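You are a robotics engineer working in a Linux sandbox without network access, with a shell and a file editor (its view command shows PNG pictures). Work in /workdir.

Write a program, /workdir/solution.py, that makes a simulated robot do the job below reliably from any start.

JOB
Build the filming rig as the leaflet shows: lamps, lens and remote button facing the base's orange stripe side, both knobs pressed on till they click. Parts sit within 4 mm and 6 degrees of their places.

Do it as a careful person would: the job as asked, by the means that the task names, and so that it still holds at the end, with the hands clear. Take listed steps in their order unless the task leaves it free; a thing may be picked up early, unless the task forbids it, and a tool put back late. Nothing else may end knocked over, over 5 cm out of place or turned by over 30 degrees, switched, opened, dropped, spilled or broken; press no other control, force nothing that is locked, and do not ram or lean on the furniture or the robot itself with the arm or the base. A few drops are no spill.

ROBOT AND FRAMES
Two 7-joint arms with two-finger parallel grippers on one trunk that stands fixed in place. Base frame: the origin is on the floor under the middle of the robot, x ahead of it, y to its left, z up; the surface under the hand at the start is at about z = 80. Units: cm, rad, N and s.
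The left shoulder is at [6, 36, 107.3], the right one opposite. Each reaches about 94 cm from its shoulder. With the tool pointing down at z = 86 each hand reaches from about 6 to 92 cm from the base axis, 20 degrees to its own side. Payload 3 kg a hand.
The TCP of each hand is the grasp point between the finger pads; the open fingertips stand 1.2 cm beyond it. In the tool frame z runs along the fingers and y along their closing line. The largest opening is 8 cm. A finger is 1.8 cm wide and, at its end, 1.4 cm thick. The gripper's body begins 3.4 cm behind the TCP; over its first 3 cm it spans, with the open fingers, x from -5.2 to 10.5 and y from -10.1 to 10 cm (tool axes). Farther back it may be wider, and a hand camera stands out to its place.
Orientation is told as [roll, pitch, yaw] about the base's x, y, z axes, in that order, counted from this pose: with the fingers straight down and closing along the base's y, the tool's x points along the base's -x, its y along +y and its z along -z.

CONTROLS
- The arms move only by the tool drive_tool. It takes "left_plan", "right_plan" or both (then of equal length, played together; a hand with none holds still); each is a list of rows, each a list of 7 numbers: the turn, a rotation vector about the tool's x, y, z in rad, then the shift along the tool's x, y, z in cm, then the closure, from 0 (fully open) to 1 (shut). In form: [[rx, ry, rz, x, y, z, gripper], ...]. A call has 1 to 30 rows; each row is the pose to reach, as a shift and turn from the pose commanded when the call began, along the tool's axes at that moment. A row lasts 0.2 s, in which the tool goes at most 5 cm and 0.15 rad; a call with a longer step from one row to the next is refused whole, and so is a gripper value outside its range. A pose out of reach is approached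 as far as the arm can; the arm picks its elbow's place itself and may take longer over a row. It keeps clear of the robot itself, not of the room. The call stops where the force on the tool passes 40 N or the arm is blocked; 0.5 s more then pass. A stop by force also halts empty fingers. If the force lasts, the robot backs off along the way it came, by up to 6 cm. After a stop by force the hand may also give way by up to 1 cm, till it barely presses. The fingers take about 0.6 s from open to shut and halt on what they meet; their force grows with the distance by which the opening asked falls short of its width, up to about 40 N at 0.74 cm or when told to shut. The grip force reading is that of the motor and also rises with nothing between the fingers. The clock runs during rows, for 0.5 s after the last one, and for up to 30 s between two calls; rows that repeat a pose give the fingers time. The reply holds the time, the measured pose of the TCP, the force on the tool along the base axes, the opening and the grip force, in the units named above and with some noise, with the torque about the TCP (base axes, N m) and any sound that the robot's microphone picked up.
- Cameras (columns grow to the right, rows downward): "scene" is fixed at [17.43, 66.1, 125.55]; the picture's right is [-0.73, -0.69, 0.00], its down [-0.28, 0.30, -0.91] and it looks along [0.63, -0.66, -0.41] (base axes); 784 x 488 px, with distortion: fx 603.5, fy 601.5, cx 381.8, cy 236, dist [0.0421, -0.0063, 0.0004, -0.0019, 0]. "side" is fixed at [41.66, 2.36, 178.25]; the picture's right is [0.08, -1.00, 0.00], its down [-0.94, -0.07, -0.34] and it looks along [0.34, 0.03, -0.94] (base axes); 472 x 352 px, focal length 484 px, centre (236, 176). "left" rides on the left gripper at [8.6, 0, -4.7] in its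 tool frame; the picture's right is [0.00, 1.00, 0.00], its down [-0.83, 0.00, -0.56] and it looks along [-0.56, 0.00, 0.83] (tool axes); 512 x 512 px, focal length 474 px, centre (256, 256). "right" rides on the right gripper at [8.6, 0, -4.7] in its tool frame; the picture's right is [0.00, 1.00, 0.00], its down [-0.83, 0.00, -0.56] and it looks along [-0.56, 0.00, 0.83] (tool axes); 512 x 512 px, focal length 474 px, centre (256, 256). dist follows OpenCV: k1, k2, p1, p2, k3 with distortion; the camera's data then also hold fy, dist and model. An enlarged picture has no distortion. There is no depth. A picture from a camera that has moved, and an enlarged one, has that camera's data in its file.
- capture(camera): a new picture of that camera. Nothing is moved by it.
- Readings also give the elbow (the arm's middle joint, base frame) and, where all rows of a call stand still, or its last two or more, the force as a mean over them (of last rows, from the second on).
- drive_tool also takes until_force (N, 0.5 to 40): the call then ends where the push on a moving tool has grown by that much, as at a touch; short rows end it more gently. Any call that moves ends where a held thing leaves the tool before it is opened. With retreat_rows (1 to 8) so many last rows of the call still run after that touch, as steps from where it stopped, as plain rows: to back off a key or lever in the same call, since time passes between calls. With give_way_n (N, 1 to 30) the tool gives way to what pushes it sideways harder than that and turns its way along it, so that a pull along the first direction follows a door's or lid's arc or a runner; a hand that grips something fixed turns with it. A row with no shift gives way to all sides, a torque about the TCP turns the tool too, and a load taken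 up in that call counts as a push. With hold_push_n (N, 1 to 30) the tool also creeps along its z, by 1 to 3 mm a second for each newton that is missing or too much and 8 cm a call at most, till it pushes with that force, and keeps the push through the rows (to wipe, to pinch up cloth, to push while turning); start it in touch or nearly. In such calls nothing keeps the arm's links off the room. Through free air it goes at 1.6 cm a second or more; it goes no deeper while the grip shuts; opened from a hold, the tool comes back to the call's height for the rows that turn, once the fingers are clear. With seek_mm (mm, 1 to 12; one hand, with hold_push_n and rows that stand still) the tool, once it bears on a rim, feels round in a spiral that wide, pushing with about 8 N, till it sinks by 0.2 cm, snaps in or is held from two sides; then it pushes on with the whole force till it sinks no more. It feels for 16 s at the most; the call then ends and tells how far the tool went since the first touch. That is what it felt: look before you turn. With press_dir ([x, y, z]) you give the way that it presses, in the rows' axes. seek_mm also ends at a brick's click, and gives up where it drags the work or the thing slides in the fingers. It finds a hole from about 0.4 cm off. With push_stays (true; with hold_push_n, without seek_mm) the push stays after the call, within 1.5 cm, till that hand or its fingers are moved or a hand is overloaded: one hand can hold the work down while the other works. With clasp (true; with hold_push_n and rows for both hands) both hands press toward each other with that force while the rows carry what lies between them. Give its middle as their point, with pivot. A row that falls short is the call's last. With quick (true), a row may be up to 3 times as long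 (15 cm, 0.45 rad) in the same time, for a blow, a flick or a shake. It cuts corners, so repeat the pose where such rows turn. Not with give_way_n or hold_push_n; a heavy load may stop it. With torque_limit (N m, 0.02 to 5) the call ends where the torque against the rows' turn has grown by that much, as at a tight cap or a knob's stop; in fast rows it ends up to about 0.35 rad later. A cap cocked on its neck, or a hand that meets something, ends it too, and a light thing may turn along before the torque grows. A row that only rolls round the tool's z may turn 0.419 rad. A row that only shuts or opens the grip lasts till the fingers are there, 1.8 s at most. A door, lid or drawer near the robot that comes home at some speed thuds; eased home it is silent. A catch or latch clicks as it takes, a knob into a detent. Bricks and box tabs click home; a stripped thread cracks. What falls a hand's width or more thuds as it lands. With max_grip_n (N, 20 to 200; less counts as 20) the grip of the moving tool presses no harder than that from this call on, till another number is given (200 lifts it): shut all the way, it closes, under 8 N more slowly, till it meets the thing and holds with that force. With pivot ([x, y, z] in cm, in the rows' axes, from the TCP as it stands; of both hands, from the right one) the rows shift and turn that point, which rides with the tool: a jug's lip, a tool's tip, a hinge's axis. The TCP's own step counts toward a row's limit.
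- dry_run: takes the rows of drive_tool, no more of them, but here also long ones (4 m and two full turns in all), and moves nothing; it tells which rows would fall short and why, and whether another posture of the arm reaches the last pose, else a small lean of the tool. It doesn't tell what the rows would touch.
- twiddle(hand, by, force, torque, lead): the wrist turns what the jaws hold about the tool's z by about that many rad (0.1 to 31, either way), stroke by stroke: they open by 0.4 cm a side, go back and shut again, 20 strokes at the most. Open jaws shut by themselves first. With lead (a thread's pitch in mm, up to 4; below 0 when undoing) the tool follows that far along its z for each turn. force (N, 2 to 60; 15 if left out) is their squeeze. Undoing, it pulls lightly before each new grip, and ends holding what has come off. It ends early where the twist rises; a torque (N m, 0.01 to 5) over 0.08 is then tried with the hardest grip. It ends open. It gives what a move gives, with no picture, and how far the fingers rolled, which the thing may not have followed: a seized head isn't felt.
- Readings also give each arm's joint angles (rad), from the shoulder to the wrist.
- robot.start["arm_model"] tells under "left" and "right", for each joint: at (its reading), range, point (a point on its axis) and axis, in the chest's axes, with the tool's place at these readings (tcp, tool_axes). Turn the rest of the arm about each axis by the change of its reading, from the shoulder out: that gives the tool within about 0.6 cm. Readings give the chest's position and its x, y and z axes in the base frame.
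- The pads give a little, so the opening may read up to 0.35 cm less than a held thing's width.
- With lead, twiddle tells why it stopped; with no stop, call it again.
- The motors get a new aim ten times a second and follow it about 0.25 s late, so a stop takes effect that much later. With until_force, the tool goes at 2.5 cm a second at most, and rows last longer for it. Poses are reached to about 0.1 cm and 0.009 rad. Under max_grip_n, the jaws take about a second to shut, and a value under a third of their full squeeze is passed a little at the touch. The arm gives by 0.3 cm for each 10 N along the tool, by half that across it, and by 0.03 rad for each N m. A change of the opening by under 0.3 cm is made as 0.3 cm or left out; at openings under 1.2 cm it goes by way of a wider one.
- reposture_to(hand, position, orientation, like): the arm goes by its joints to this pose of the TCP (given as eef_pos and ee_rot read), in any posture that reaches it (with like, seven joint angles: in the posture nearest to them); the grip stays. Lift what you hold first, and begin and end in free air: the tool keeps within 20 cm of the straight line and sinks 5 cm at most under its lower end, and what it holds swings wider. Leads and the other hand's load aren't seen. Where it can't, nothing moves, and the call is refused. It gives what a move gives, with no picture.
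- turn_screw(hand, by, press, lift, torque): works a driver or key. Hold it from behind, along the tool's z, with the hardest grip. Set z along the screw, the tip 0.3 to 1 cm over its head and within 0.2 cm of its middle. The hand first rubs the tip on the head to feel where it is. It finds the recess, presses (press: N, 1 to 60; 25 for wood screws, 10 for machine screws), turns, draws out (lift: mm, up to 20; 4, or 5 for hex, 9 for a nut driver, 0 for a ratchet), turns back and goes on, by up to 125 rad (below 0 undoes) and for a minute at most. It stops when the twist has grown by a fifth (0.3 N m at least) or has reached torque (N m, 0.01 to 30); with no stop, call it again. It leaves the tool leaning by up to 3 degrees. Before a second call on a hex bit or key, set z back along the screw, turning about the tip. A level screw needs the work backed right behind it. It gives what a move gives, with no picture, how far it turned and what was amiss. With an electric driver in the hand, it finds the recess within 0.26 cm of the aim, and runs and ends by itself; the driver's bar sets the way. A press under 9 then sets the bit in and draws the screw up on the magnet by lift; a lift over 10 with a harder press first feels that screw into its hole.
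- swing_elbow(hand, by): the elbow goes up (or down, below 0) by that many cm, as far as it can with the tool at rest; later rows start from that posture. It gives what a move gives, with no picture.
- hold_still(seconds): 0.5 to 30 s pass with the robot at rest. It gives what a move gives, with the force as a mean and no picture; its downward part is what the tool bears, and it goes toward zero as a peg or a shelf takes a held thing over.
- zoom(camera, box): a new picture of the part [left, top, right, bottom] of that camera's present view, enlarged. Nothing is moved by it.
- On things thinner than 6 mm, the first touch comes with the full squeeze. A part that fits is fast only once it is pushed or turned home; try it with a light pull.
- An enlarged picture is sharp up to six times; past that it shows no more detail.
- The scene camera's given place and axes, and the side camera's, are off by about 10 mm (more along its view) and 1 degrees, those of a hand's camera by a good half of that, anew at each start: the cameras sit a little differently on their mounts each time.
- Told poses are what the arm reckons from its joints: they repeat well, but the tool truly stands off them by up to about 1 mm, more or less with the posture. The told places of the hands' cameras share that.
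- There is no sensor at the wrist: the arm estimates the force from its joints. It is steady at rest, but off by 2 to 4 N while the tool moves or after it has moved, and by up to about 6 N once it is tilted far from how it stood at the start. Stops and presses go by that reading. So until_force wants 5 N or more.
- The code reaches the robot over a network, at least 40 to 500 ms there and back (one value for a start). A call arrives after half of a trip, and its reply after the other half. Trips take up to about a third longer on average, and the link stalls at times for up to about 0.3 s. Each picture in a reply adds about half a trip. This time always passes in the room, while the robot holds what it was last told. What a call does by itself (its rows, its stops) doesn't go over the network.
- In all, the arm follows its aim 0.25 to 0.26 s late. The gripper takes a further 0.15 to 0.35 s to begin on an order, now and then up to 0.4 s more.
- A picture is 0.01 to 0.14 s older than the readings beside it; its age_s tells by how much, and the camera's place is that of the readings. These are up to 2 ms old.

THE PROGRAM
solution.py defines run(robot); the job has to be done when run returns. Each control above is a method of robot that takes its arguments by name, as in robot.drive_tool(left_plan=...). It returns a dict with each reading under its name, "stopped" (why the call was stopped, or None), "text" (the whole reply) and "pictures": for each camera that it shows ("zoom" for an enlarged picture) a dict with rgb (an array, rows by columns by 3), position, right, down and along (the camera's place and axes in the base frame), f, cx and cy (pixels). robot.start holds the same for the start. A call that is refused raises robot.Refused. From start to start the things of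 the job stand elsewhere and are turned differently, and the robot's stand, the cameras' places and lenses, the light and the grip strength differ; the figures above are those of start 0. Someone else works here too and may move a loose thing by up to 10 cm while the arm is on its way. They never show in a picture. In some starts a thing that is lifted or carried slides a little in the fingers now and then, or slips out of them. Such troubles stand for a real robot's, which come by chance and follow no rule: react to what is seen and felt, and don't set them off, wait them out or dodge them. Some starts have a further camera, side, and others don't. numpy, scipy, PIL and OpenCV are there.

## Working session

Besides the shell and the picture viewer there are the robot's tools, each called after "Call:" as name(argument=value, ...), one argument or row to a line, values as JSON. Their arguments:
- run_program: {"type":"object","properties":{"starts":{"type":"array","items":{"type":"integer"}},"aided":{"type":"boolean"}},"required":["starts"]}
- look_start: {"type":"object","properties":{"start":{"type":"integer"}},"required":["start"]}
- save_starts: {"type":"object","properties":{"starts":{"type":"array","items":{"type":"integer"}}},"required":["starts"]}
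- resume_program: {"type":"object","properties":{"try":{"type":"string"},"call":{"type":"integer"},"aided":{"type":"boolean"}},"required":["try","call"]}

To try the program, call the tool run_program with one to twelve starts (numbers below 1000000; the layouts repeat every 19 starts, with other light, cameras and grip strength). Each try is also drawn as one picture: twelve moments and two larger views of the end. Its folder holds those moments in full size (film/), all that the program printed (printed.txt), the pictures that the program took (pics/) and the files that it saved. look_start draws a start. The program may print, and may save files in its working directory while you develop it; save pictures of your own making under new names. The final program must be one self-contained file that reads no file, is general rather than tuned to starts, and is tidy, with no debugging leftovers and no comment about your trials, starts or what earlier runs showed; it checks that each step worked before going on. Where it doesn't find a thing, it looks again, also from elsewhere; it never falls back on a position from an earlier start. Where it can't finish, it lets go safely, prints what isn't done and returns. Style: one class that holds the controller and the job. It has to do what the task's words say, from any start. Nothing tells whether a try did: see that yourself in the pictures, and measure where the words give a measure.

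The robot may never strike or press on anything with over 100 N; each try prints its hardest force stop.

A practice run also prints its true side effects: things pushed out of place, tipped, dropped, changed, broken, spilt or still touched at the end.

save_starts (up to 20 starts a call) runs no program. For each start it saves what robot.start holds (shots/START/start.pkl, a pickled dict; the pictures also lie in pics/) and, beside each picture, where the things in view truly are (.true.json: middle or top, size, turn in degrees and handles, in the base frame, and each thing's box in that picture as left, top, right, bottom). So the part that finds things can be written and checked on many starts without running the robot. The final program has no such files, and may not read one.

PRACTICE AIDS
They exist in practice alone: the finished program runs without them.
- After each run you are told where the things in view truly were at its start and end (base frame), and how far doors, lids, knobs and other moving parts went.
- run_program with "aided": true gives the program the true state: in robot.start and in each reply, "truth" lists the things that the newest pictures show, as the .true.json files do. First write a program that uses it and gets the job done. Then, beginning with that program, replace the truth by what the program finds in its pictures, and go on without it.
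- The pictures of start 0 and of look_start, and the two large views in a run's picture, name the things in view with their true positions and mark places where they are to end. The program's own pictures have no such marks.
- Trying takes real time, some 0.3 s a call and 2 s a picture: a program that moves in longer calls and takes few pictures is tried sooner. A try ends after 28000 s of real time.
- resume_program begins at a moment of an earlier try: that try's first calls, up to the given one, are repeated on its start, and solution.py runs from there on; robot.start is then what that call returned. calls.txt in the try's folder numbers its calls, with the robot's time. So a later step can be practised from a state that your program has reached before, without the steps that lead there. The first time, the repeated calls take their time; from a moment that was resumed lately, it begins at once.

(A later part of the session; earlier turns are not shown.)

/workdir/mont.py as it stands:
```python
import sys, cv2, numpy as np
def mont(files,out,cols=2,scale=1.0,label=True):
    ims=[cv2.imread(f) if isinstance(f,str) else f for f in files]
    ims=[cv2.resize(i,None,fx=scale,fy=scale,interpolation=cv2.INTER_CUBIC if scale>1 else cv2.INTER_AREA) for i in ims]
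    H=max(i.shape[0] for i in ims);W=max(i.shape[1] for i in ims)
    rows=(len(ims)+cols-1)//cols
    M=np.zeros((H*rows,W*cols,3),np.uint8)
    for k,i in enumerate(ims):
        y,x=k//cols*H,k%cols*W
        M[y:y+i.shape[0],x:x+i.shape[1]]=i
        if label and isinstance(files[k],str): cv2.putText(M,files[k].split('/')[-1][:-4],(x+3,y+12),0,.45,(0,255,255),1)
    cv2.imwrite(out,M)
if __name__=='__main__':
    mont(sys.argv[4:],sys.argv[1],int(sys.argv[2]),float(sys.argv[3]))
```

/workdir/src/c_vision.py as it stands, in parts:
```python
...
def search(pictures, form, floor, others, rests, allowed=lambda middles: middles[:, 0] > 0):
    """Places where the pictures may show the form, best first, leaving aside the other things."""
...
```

```bash
cd /workdir; awk '/c629\] PLAN/,/c677\] EXC/' runs/021_start42/trace.txt | cut -c1-210 | head -120
```

```text
[1999.1 c629] PLAN blue filter right cost 2.3 w0.3  [0.  0.  7.9] [-0.  7.] 90 10.1 -> [-0.  3.] 90 4.8 cpu 1.5
[1999.1 c630] drive r 15  [71.94, -16.59, 95.58] F [-0.5, 0.0, -0.4] w 1.52 j [0.1, 0.6, 0.2, 1.5, -0.1, 1.2, -1.2] 
[2003.4 c631] picture 189
[2003.4 c631]   obs blue filter q0.93 s0.86 d[-0.   -0.04  0.03] [ 0.3  0.9 -0.1] sd[0.05 0.19 0.12]
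[2003.4 c631]   trk blue filter True err [ 0.18 -0.   -0.07] tilt 7/8
[2003.4 c632] drive r 2  [71.59, -16.62, 91.2] F [0.1, 1.0, 0.1] w 1.52 j [0.1, 0.7, 0.2, 1.5, -0.1, 1.1, -1.2] 
[2005.4 c633] drive r 6 {'until_force': 10} [71.28, -16.69, 88.72] F [0.3, 0.2, -0.5] w 1.52 j [0.1, 0.7, 0.2, 1.5, -0.1, 1.1, -1.2] 
[2007.3 c634] drive r 1  [71.26, -16.66, 88.72] F [0.2, 0.1, -0.3] w 0.2 j [0.1, 0.7, 0.2, 1.5, -0.1, 1.1, -1.2] 
[2008.4 c635] drive r 2  [71.58, -16.61, 91.18] F [0.4, 0.4, -1.6] w 0.2 j [0.1, 0.7, 0.2, 1.5, -0.1, 1.1, -1.2] 
[2009.5 c635] < take True
[2009.5 c636] drive r 11  [73.64, -6.01, 109.55] F [0.4, 0.0, -1.5] w 0.2 j [0.3, 0.8, 0.3, 0.9, -0.2, 1.6, -1.1] 
[2012.8 c637] picture 190
[2012.8 c637]   obs blue filter q0.77 s0.78 d[-0.01  0.05  0.03] [ 0.3  0.1 -0.3] sd[0.01 0.07 0.06]
[2012.8 c637]   obs blue filter q0.88 s0.92 d[-0.16  0.92 -1.24] [11.3  0.5 -0.2] sd[0.03 0.13 0.25]
[2012.8 c637]   trk blue filter True err [ 0.07  0.02 -1.38] tilt 3/12 BIG
[2012.8 c637]   obs base q0.73 s0.40 d[ 0.13 -0.01 -0.01] [-0.   0.   0.1] sd[0.01 0.02 0.04]
[2012.8 c637]   obs base q0.73 s0.40 d[ 0.13 -0.01 -0.  ] [-0.  -0.   0.1] sd[0.01 0.03 0.05]
[2012.8 c637]   trk base True err [ 0.17 -0.09  0.01] tilt 0/0
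[2012.8 c637]   obs lamp q0.81 s0.76 d[-0.12  0.03  0.04] [0.1 0.5 0.1] sd[0.01 0.03 0.05]
[2012.8 c637]   obs lamp q0.82 s0.76 d[-0.13  0.01  0.11] [0.1 0.6 0.1] sd[0.01 0.04 0.08]
[2012.8 c637]   trk lamp True err [ 0.23 -0.15  0.05] tilt 3/3
[2012.8 c637] < insert False
[2012.8 c638] PLAN blue filter right cost 1.6 w0.3  [-0.006 -0.877  9.144] [-0.  3.] 90 1.6 -> [-11.   3.] 90 2.2 cpu 0.5
[2012.8 c639] drive r 4  [72.1, -5.97, 110.93] F [0.9, 1.2, -1.8] w 0.2 j [0.4, 0.8, 0.2, 0.8, -0.3, 1.7, -1.1] 
[2017.7 c640] picture 191
[2017.7 c640]   obs blue filter q0.92 s0.92 d[-0.03 -0.01  0.03] [-0.1  0.1  0.7] sd[0.01 0.06 0.08]
[2017.7 c640]   trk blue filter True err [ 0.04 -0.19 -1.27] tilt 11/3 BIG
[2017.7 c640]   obs base q0.65 s0.37 d[ 0.01  0.01 -0.02] [-0.  0.  0.] sd[0.01 0.02 0.05]
[2017.7 c640]   obs base q0.64 s0.37 d[ 0.01  0.01 -0.01] [-0.   0.   0.1] sd[0.01 0.02 0.05]
[2017.7 c640]   trk base True err [ 0.19 -0.08 -0.01] tilt 0/0
[2017.7 c640]   obs lamp q0.76 s0.89 d[-0.05 -0.01  0.03] [0.  0.3 0. ] sd[0.01 0.02 0.06]
[2017.7 c640]   obs lamp q0.76 s0.89 d[-0.05 -0.02  0.08] [ 0.   0.3 -0. ] sd[0.01 0.03 0.09]
[2017.7 c640]   trk lamp True err [ 0.23 -0.14  0.05] tilt 3/4
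[2017.7 c641] drive r 11 {'until_force': 10} [73.8, -5.16, 107.38] F [-0.2, 1.3, -0.8] w 0.2 j [0.4, 0.9, 0.2, 0.6, -0.3, 1.7, -1.1] 
[2022.9 c642] picture 192
[2022.9 c642]   obs blue filter q0.93 s0.92 d[0.03 0.01 0.  ] [-0.  -0.3  0.1] sd[0.03 0.06 0.08]
[2022.9 c642]   trk blue filter True err [ 0.01 -0.25 -1.35] tilt 11/3 BIG
[2022.9 c642]   obs base q0.70 s0.38 d[-0.03  0.    0.01] [-0. -0. -0.] sd[0.01 0.02 0.04]
[2022.9 c642]   obs base q0.69 s0.38 d[-0.03  0.    0.  ] [-0. -0. -0.] sd[0.01 0.02 0.05]
[2022.9 c642]   trk base True err [ 0.16 -0.08  0.  ] tilt 0/0
[2022.9 c642]   obs lamp q0.86 s0.65 d[ 0.02 -0.02  0.03] [ 0.1 -0.1  0.1] sd[0.01 0.02 0.06]
[2022.9 c642]   obs lamp q0.86 s0.65 d[ 0.02 -0.03  0.06] [ 0.1 -0.2  0.1] sd[0.01 0.03 0.08]
[2022.9 c642]   trk lamp True err [ 0.21 -0.16  0.09] tilt 3/3
[2022.9 c643] drive r 30 {'until_force': 8} [73.55, -5.27, 103.93] F [0.9, 0.9, -0.4] w 0.2 j [0.4, 0.9, 0.2, 0.9, -0.3, 1.6, -1.0] stopped in row 16 (right hand): the force on the t
[2028.9 c644] drive r 2 {'hold_push_n': 10, 'seek_mm': 3} [73.01, -5.0, 103.29] F [0.3, 1.3, 2.0] w 0.2 j [0.4, 0.9, 0.2, 0.7, -0.3, 1.7, -1.0] stopped in row 2 (right hand): it sank and bears a the right tool 
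[2035.8 c645] picture 193
[2035.8 c645]   obs blue filter q0.89 s0.87 d[-0.04 -0.24  0.03] [-1.3  0.3 -0.2] sd[0.01 0.06 0.12]
[2035.8 c645]   trk blue filter True err [ 0.03 -0.34 -1.36] tilt 19/8 BIG
[2035.8 c646] drive r 5  [73.08, -5.19, 105.86] F [0.4, 1.2, -1.2] w 0.2 j [0.5, 1.0, 0.1, 0.5, -0.3, 1.8, -1.1]  right hand out of reach, approached as far as the arm can: row 4 (row 4: the arm is stretched; s
[2038.9 c646] EXC in insert RuntimeError('the right hand was stopped on its way')
[2038.9 c646] EXC in advance RuntimeError('the right hand was stopped on its way')
[2038.9 c647] drive r 5 {'until_force': 20} [71.73, -5.84, 107.74] F [1.1, 0.0, -2.5] w 0.2 j [0.5, 0.8, 0.1, 0.8, -0.3, 1.7, -1.1] 
[2040.7 c647] < recover 
[2040.7 c648] PLAN blue filter right cost 3.3 w0.3  [-0.021 -0.892  9.133] [-17.   4.] 90 0.8 -> [-10.   3.] 90 2.5 cpu 0.7
[2040.7 c649] drive r 3  [72.39, -5.98, 110.69] F [0.5, 0.9, -1.1] w 0.2 j [0.4, 0.8, 0.1, 0.8, -0.2, 1.7, -1.1] 
[2044.0 c650] picture 194
[2044.0 c650]   obs blue filter q0.90 s0.92 d[-0.01  0.14  0.02] [0.5 0.1 0.1] sd[0.03 0.21 0.09]
[2044.0 c650]   trk blue filter True err [ 0.03 -0.09 -1.37] tilt 13/4 BIG
[2044.0 c650]   obs base q0.71 s0.33 d[0.04 0.   0.01] [-0.  0. -0.] sd[0.01 0.02 0.05]
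[2044.0 c650]   obs base q0.71 s0.33 d[0.04 0.   0.01] [-0.  0. -0.] sd[0.01 0.02 0.05]
[2044.0 c650]   trk base True err [ 0.2  -0.07  0.01] tilt 0/0
[2044.0 c650]   obs lamp q0.82 s0.87 d[-0.13  0.01  0.01] [-0.  -2.1 -0. ] sd[0.01 0.02 0.06]
[2044.0 c650]   obs lamp q0.82 s0.87 d[-0.14  0.01  0.03] [ 0.  -2.1 -0. ] sd[0.01 0.03 0.09]
[2044.0 c650]   trk lamp True err [ 0.19 -0.14  0.14] tilt 1/1
[2044.0 c651] drive r 10 {'until_force': 10} [73.13, -5.23, 107.29] F [0.7, 0.3, -0.2] w 0.2 j [0.4, 0.8, 0.1, 0.9, -0.2, 1.6, -1.0] 
[2048.8 c652] picture 195
[2048.8 c652]   obs blue filter q0.93 s0.92 d[ 0.04 -0.01  0.01] [-0.1 -0.3  0.2] sd[0.03 0.2  0.09]
[2048.8 c652]   trk blue filter True err [ 0.08 -0.09 -1.3 ] tilt 13/1 BIG
[2048.8 c652]   obs base q0.72 s0.40 d[-0.03 -0.01  0.01] [-0. -0.  0.] sd[0.01 0.02 0.04]
[2048.8 c652]   obs base q0.72 s0.40 d[-0.03 -0.01  0.02] [-0. -0.  0.] sd[0.01 0.02 0.04]
[2048.8 c652]   trk base True err [ 0.17 -0.08  0.03] tilt 0/0
[2048.8 c652]   obs lamp q0.83 s0.67 d[ 0.01 -0.   -0.01] [ 0.  -0.   0.1] sd[0.01 0.02 0.06]
[2048.8 c652]   obs lamp q0.83 s0.67 d[ 0.01 -0.   -0.01] [-0.  -0.   0.1] sd[0.01 0.03 0.08]
[2048.8 c652]   trk lamp True err [ 0.18 -0.15  0.15] tilt 1/1
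[2048.8 c653] drive r 30 {'until_force': 8} [72.92, -5.31, 103.92] F [0.0, 0.3, 1.2] w 0.2 j [0.4, 0.7, 0.1, 1.0, -0.2, 1.5, -1.0] stopped in row 16 (right hand): the force on the t
[2054.7 c654] drive r 2 {'hold_push_n': 10, 'seek_mm': 3} [72.85, -5.38, 103.53] F [-0.2, 0.7, 6.9] w 0.2 j [0.4, 0.7, 0.1, 1.1, -0.2, 1.4, -1.0]  the right tool went since the first touch: [-0.04, -0.13, -0.36
[2072.0 c655] picture 196
[2072.0 c655]   obs blue filter q0.92 s0.74 d[-0.03 -0.31  0.01] [-1.6  0.2  0.1] sd[0.05 0.06 0.12]
[2072.0 c655]   trk blue filter True err [ 0.08 -0.24 -1.36] tilt 14/2 BIG
[2072.0 c655] < insert True
[2072.0 c656] drive r 1  [72.87, -5.47, 103.57] F [0.2, 2.2, -0.7] w 1.5 j [0.4, 0.7, 0.1, 1.1, -0.2, 1.4, -1.0] 
[2074.3 c657] drive r 6  [72.87, -4.19, 110.49] F [0.5, -1.0, -1.0] w 1.5 j [0.4, 0.8, 0.1, 0.7, -0.2, 1.7, -1.1] 
[2076.3 c658] picture 197
[2076.3 c658]   obs base q0.72 s0.46 d[ 0.01  0.01 -0.03] [-0. -0. -0.] sd[0.01 0.02 0.04]
[2076.3 c658]   obs base q0.71 s0.46 d[ 0.01  0.01 -0.03] [ 0. -0. -0.] sd[0.01 0.02 0.05]
[2076.3 c658]   trk base True err [ 0.18 -0.07  0.  ] tilt 0/0
[2076.3 c658]   obs blue filter q0.80 s0.70 d[ 0.   -0.01  0.  ] [ 0.3 -0.8 -0.7] sd[0.01 0.09 0.1 ]
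[2076.3 c658]   obs blue filter q0.82 s0.73 d[ 0.01 -0.01  0.37] [-0.4 -0.8 -0.6] sd[0.02 0.26 0.84]
[2076.3 c658]   trk blue filter True err [ 0.17 -1.19 -3.35] tilt 49/0 BIG
[2076.3 c658] DONE blue filter [0. 0. 0.] [0. 0. 0.] abs [72.92 -6.15 95.35] [-0.1  1.3  0.2]
[2076.3 c659] drive r 13  [40.36, -45.18, 114.21] F [1.2, -0.2, -0.9] w 1.5 j [-0.0, -0.7, -0.2, 2.5, -0.1, 1.3, -0.2] 
[2084.6 c660] PLAN right knob left cost 2.2 w1.8  [0.  0.  1.7] [ -1. -15.] -4 22.6 -> [  0. -14.] 0 3.4 cpu 2.2
[2084.6 c661] drive l 10  [66.5, 41.13, 88.88] F [-1.3, -1.2, -0.5] w 3.12 j [-0.0, 0.4, -0.1, 2.2, 0.2, 0.3, -0.3] 
[2087.7 c662] picture 198
[2087.7 c662]   obs knob q0.94 s1.00 d[0.06 0.   0.05] [-0.1 -0.2 -0. ] sd[0.1  0.02 0.08]
[2087.7 c662]   trk knob True err [ 6.15 -0.05  0.05] tilt 0/0 BIG
[2087.7 c663] drive l 2  [67.85, 41.08, 84.58] F [-1.4, 0.2, -0.3] w 3.12 j [-0.0, 0.5, -0.0, 2.1, 0.2, 0.3, -0.3] 
[2089.7 c664] drive l 6 {'until_force': 10} [68.51, 40.94, 82.17] F [-0.7, -0.3, 1.0] w 3.12 j [-0.1, 0.6, -0.0, 2.1, 0.2, 0.2, -0.3] 
[2091.6 c665] drive l 1  [68.51, 40.95, 82.17] F [-0.8, -0.3, 1.0] w 1.7 j [-0.1, 0.6, -0.0, 2.1, 0.2, 0.2, -0.3] 
[2092.9 c666] drive l 2  [68.49, 40.99, 84.65] F [-0.8, -0.8, -1.4] w 1.7 j [-0.0, 0.5, -0.0, 2.1, 0.2, 0.3, -0.3] 
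[2094.1 c666] < take True
[2094.1 c667] drive l 19  [74.55, -6.1, 104.26] F [-0.4, -1.1, -1.1] w 1.7 j [0.5, 0.8, 0.1, 1.0, -0.2, 1.1, 0.6] 
[2099.0 c668] picture 199
[2099.0 c668]   obs knob q0.74 s0.75 d[-0.02  0.01  0.04] [-0.  -0.1  0. ] sd[0.1  0.02 0.03]
[2099.0 c668]   obs knob q0.72 s0.75 d[-0.09  0.    0.06] [-0. -0.  0.] sd[0.15 0.02 0.05]
[2099.0 c668]   obs knob q0.72 s0.75 d[-0.09  0.    0.06] [-0. -0.  0.] sd[0.15 0.02 0.05]
[2099.0 c668]   trk knob True err [ 12.24 -47.12  22.14] tilt 0/1 BIG
[2099.0 c668]   obs base q0.77 s0.15 d[-0.13  0.04  0.01] [ 0. -0.  0.] sd[0.02 0.02 0.04]
[2099.0 c668]   obs base q0.73 s0.16 d[-0.15  0.02  0.02] [-0.  -0.   0.4] sd[0.02 0.02 0.04]
[2099.0 c668]   trk base True err [ 0.06 -0.04  0.01] tilt 0/0
[2099.0 c668]   obs lamp q0.52 s0.68 d[-0.05  0.04 -0.09] [ 0.   0.2 -0.2] sd[0.03 0.01 0.04]
[2099.0 c668]   obs lamp q0.52 s0.68 d[-0.06  0.04 -0.09] [ 0.   0.3 -0.2] sd[0.04 0.01 0.05]
[2099.0 c668]   trk lamp True err [0.01 0.03 0.04] tilt 1/1
[2099.0 c669] drive l 10 {'until_force': 10} [74.51, -6.08, 100.69] F [-1.6, -0.5, 0.0] w 1.7 j [0.5, 0.8, 0.1, 1.1, -0.2, 1.1, 0.7] 
[2104.0 c670] picture 200
[2104.0 c670]   obs knob q0.16 s0.75 d[0.   0.   0.01] [ 0.1 -0.2 -0. ] sd[0.12 0.04 0.04]
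[2104.0 c670]   obs knob q0.16 s0.75 d[-0.02  0.    0.01] [ 0.  -0.3 -0. ] sd[0.56 0.04 0.16]
[2104.0 c670]   obs knob q0.16 s0.75 d[-0.02  0.    0.01] [ 0.  -0.3 -0. ] sd[0.56 0.04 0.16]
[2104.0 c670]   trk knob False err [ 12.19 -47.09  18.55] tilt 0/1 BIG
[2104.0 c670]   obs base q0.88 s0.20 d[-0.01 -0.01  0.03] [-0. -0.  0.] sd[0.02 0.02 0.04]
```

```bash
cd /workdir; awk '/c399\] PLAN/,/c421\] PLAN/' runs/021_start45/trace.txt | cut -c1-210 | head -90
```

```text
[1144.0 c399] PLAN blue filter right cost 2.2 w0.3  [0.  0.  7.9] [-0.  4.] 90 19.2 -> [0. 0.] 90 15.8 cpu 0.9
[1144.0 c400] drive r 14  [66.31, -31.46, 95.65] F [-0.6, -0.4, 2.5] w 1.5 j [-0.2, 0.3, 0.3, 1.9, -0.1, 1.0, -1.4] 
[1150.3 c401] picture 116
[1150.3 c401]   obs blue filter q0.90 s0.71 d[-0.03  0.01 -0.  ] [ 0.5 -0.  -0.3] sd[0.02 0.2  0.13]
[1150.3 c401]   trk blue filter True err [-0.03 -0.07 -0.07] tilt 4/4
[1150.3 c402] drive r 2  [65.96, -31.5, 91.24] F [0.0, 0.7, 1.9] w 1.5 j [-0.2, 0.4, 0.3, 2.0, -0.1, 0.9, -1.4] 
[1152.6 c403] drive r 6 {'until_force': 10} [65.77, -31.52, 88.68] F [-1.3, -0.1, 1.3] w 1.5 j [-0.2, 0.4, 0.3, 2.0, -0.1, 0.8, -1.4] 
[1154.6 c404] drive r 1  [65.78, -31.51, 88.72] F [-1.0, 0.7, 1.2] w 0.21 j [-0.2, 0.4, 0.3, 2.0, -0.1, 0.8, -1.4] 
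[1155.8 c405] drive r 2  [65.96, -31.59, 91.23] F [-0.3, 1.8, 0.3] w 0.21 j [-0.2, 0.4, 0.3, 2.0, -0.1, 0.9, -1.4] 
[1157.0 c405] < take True
[1157.0 c406] drive r 10  [67.65, -20.86, 109.51] F [-1.6, 0.3, 1.6] w 0.21 j [-0.1, 0.3, 0.4, 1.7, -0.1, 1.2, -1.3] 
[1160.1 c407] picture 117
[1160.1 c407]   obs blue filter q0.80 s0.76 d[ 0.03 -0.04  0.05] [-0.4 -0.2 -0.5] sd[0.01 0.06 0.07]
[1160.1 c407]   obs blue filter q0.80 s0.76 d[ 0.03 -0.07  0.1 ] [-0.1 -0.2 -0.4] sd[0.01 0.07 0.1 ]
[1160.1 c407]   obs blue filter q0.83 s0.98 d[ 0.03  0.58 -0.95] [14.8 -0.1 -0.3] sd[0.01 0.17 0.38]
[1160.1 c407]   trk blue filter True err [ 0.03 -0.15 -0.05] tilt 1/0
[1160.1 c407]   obs base q0.63 s0.39 d[ 0.08 -0.08  0.01] [ 0. -0. -0.] sd[0.01 0.02 0.05]
[1160.1 c407]   obs base q0.62 s0.39 d[ 0.08 -0.09  0.02] [ 0. -0. -0.] sd[0.01 0.02 0.05]
[1160.1 c407]   trk base True err [ 0.03 -0.12  0.01] tilt 0/0
[1160.1 c407]   obs lamp q0.80 s0.77 d[ 0.01 -0.03  0.04] [-0.1  2.2 -0. ] sd[0.01 0.02 0.05]
[1160.1 c407]   obs lamp q0.81 s0.76 d[ 0.01 -0.07  0.13] [-0.   2.2 -0. ] sd[0.01 0.03 0.08]
[1160.1 c407]   trk lamp True err [-0.01 -0.15  0.05] tilt 2/2
[1160.1 c408] drive r 10 {'until_force': 10} [68.32, -21.04, 106.05] F [0.0, 0.9, 1.5] w 0.21 j [-0.1, 0.3, 0.4, 1.7, -0.1, 1.2, -1.3] 
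[1165.4 c409] picture 118
[1165.4 c409]   obs blue filter q0.81 s0.76 d[-0.02  0.    0.02] [0.  0.1 0.1] sd[0.01 0.06 0.06]
[1165.4 c409]   obs blue filter q0.83 s0.98 d[ 0.02  0.39 -0.9 ] [12.4 -0.3 -1.1] sd[0.02 0.17 0.33]
[1165.4 c409]   obs blue filter q0.88 s0.98 d[-0.07  0.62 -0.96] [13.8  0.3 -0.4] sd[0.02 0.16 0.36]
[1165.4 c409]   trk blue filter True err [-0.04 -0.41 -1.06] tilt 3/14 BIG
[1165.4 c409]   obs base q0.74 s0.37 d[-0.02 -0.03  0.03] [ 0. -0. -0.] sd[0.01 0.02 0.04]
[1165.4 c409]   obs base q0.74 s0.37 d[-0.02 -0.03  0.03] [ 0. -0. -0.] sd[0.01 0.02 0.04]
[1165.4 c409]   trk base True err [ 0.01 -0.15  0.04] tilt 0/0
[1165.4 c409]   obs lamp q0.86 s0.67 d[ 0.   -0.01  0.03] [-0.  -0.   0.1] sd[0.01 0.02 0.05]
[1165.4 c409]   trk lamp True err [-0.03 -0.19  0.11] tilt 2/2
[1165.4 c409] < insert False
[1165.4 c410] PLAN blue filter right cost 0.6 w0.3  [ 0.013 -1.491  8.708] [0. 3.] 90 12.4 -> [-14.   2.] 91 12.7 cpu 0.4
[1165.4 c411] drive r 4  [68.44, -19.46, 110.46] F [0.7, 0.7, 1.3] w 0.21 j [0.1, 0.4, 0.3, 1.5, -0.3, 1.4, -1.1] 
[1170.0 c412] picture 119
[1170.0 c412]   obs blue filter q0.86 s0.93 d[ 0.01 -0.   -0.  ] [-0.  -0.   0.1] sd[0.01 0.05 0.12]
[1170.0 c412]   trk blue filter True err [-0.07 -0.75 -0.9 ] tilt 14/2 BIG
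[1170.0 c412]   obs base q0.73 s0.36 d[ 0.02 -0.01  0.02] [-0. -0.  0.] sd[0.01 0.02 0.05]
[1170.0 c412]   obs base q0.73 s0.35 d[ 0.02 -0.01  0.03] [-0. -0.  0.] sd[0.01 0.02 0.05]
[1170.0 c412]   trk base True err [ 0.04 -0.16  0.06] tilt 0/0
[1170.0 c412]   obs lamp q0.85 s0.66 d[0.01 0.01 0.02] [-0.1 -0.1 -0.1] sd[0.02 0.02 0.06]
[1170.0 c412]   obs lamp q0.85 s0.66 d[0.01 0.01 0.06] [-0.1 -0.1 -0.1] sd[0.02 0.02 0.09]
[1170.0 c412]   trk lamp True err [-0.   -0.18  0.15] tilt 2/2
[1170.0 c413] drive r 9 {'until_force': 10} [68.31, -19.44, 107.0] F [-0.3, 0.7, 0.3] w 0.21 j [0.0, 0.4, 0.3, 1.6, -0.3, 1.4, -1.1] 
[1174.5 c414] picture 120
[1174.5 c414]   obs blue filter q0.86 s0.92 d[-0.01 -0.    0.  ] [-0.   0.1 -0.1] sd[0.01 0.05 0.12]
[1174.5 c414]   obs blue filter q0.86 s1.00 d[-0.14  0.03 -0.09] [0.5 1.  1.3] sd[0.03 0.09 0.42]
[1174.5 c414]   obs blue filter q0.85 s0.98 d[-0.02  0.04 -0.17] [ 2.7  0.1 -0.2] sd[0.02 0.07 0.36]
[1174.5 c414]   trk blue filter True err [ 0.   -0.75 -0.98] tilt 14/2 BIG
[1174.5 c414]   obs base q0.65 s0.37 d[-0.02 -0.03 -0.01] [ 0.  0. -0.] sd[0.01 0.02 0.04]
[1174.5 c414]   obs base q0.66 s0.37 d[-0.01 -0.03 -0.01] [ 0.  0. -0.] sd[0.01 0.02 0.05]
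[1174.5 c414]   trk base True err [ 0.02 -0.18  0.05] tilt 0/0
[1174.5 c414]   obs lamp q0.82 s0.65 d[-0.    0.01  0.01] [ 0.  -0.   0.1] sd[0.02 0.02 0.06]
[1174.5 c414]   obs lamp q0.82 s0.65 d[-0.    0.01  0.03] [ 0.  -0.   0.1] sd[0.02 0.02 0.08]
[1174.5 c414]   trk lamp True err [-0.02 -0.2   0.15] tilt 2/2
[1174.5 c415] drive r 30 {'until_force': 8} [68.2, -19.59, 103.77] F [-1.2, -0.2, 3.0] w 0.21 j [0.0, 0.4, 0.3, 1.6, -0.4, 1.3, -1.1] stopped in row 14 (right hand): the force on the t
[1180.5 c416] drive r 2 {'hold_push_n': 10, 'seek_mm': 3} [68.16, -19.45, 103.48] F [-1.5, 0.6, 9.8] w 0.21 j [0.1, 0.4, 0.3, 1.6, -0.4, 1.3, -1.1]  the right tool went since the first touch: [-0.03, 0.16, -0.2
[1197.9 c417] picture 121
[1197.9 c417]   obs blue filter q0.90 s0.80 d[-0.16 -0.02  0.01] [-0.1  0.9 -0.2] sd[0.01 0.17 0.12]
[1197.9 c417]   trk blue filter True err [-0.01 -0.75 -0.96] tilt 16/4 BIG
[1197.9 c417] < insert True
[1197.9 c418] drive r 1  [68.15, -19.46, 103.47] F [-1.8, 2.3, 1.9] w 1.5 j [0.1, 0.4, 0.3, 1.6, -0.3, 1.3, -1.1] 
[1200.5 c419] drive r 6  [68.39, -17.84, 110.36] F [-0.8, 1.0, 1.0] w 1.5 j [0.1, 0.4, 0.3, 1.4, -0.3, 1.5, -1.1] 
[1202.5 c420] picture 122
[1202.5 c420]   obs base q0.67 s0.45 d[0.03 0.02 0.02] [-0.1 -0.   0. ] sd[0.01 0.02 0.04]
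[1202.5 c420]   obs base q0.66 s0.44 d[0.03 0.02 0.01] [-0. -0.  0.] sd[0.01 0.02 0.04]
[1202.5 c420]   trk base True err [ 0.05 -0.16  0.07] tilt 0/0
[1202.5 c420]   obs blue filter q0.78 s0.70 d[-0.22  0.03  0.02] [-0.8 -0.4  0.9] sd[0.02 0.09 0.1 ]
[1202.5 c420]   obs blue filter q0.88 s0.62 d[-0.36  0.07  0.64] [-0.4  1.   2. ] sd[0.04 0.23 0.71]
[1202.5 c420]   trk blue filter True err [-0.18 -1.17 -3.23] tilt 47/2 BIG
[1202.5 c420] DONE blue filter [0. 0. 0.] [0. 0. 0.] abs [ 67.86 -21.16  95.46] [-0.2  2.3  0.1]
[1202.5 c421] PLAN right knob right cost 1.6 w1.8  [0.  0.  1.7] [ 5. -4.] 51 2.6 -> [-0. -5.] 0 15.7 cpu 2.6
```

```bash
cd /workdir; python3 - <<'E'
import glob,re
for f in sorted(glob.glob('runs/0[12]*/trace.txt')):
    if f<'runs/012': continue
    plan=None; last=None; seek=False
    out=[]
    for l in open(f):
        if 'PLAN' in l: plan=l; seek=False
        m=re.search(r'drive [lr] \d+ (\{.*\})? \[(.*?)\] F',l)
        if m: last=float(m.group(2).split(',')[2]); seek|='seek' in l
        if '< insert True' in l and plan and 'filter' in plan:
            g=re.search(r'w(\S+) .*?\[(.*?)\]',plan); z=float(g.group(2).split()[2]) if 'STATION [' not in plan else 0
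            out.append(f"{plan.split()[plan.split().index('PLAN')+1][0]} w{g.group(1)} {last-z-91.28:.1f}{'s' if seek else ''}")
    print(f[5:-10],out)
E
```

```text
012_start18 []
012_start3 []
013_start14 []
013_start15 []
013_start18 []
013_start3 []
014_start0 []
014_start13 ['o w0.3 0.6', 'o w2.4 0.1', 'b w0.3 0.1']
014_start14 ['o w0.3 -0.0', 'b w0.3 0.1']
014_start18 ['o w0.3 0.1', 'b w0.3 0.0']
014_start2 []
014_start3 ['o w0.3 0.0', 'b w0.3 0.0']
014_start4 ['o w0.3 0.0', 'o w2.4 -0.1']
014_start6 ['o w0.3 -0.0s', 'b w0.3 0.0']
016_start0 []
016_start2 []
016_start3 []
016_start4 ['o w0.3 0.1', 'b w0.3 0.1']
017_start0 ['o w0.3 0.0', 'o w2.4 -0.0', 'b w0.3 0.1']
017_start16 ['o w0.3 -0.0', 'b w0.3 0.1']
017_start18 ['o w0.3 -0.1s', 'b w0.3 0.1']
017_start2 []
017_start3 ['o w0.3 0.0', 'b w0.3 0.1']
017_start6 ['o w0.3 0.0', 'b w0.3 0.1']
018_start1 ['o w0.3 0.0', 'b w0.3 0.0']
018_start14 []
018_start17 []
018_start4 []
018_start5 []
018_start8 ['o w0.3 -0.0', 'b w0.3 0.0']
019_start5 ['o w2.4 -0.2s', 'o w2.4 0.1', 'b w0.3 0.2', 'o w2.4 -0.4']
020_start10 []
020_start13 ['o w0.3 0.1', 'o w2.4 0.1', 'b w2.4 -0.4', 'b w0.3 -0.5']
020_start14 []
020_start17 ['o w0.3 0.1', 'o w2.4 0.1', 'b w2.4 0.2']
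020_start4 []
020_start7 ['o w0.3 -0.0', 'b w0.3 0.0']
021_start42 ['o w0.3 0.0', 'o w2.4 -0.0', 'b w0.3 3.1s']
021_start45 ['o w0.3 0.0', 'b w0.3 3.5s', 'b w2.4 0.1']
021_start46 []
021_start48 []
021_start51 []
021_start52 ['o w0.3 0.1', 'b w0.3 0.2']
021_start53 []
021_start55 ['o w0.3 -0.0', 'b w0.3 0.0']
```

```bash
cd /workdir; OMP_NUM_THREADS=1 python3 dev/off.py 021_start45 "117 118 121 122" v/f45.png 1.5 2 
```

```text
(no output)
```

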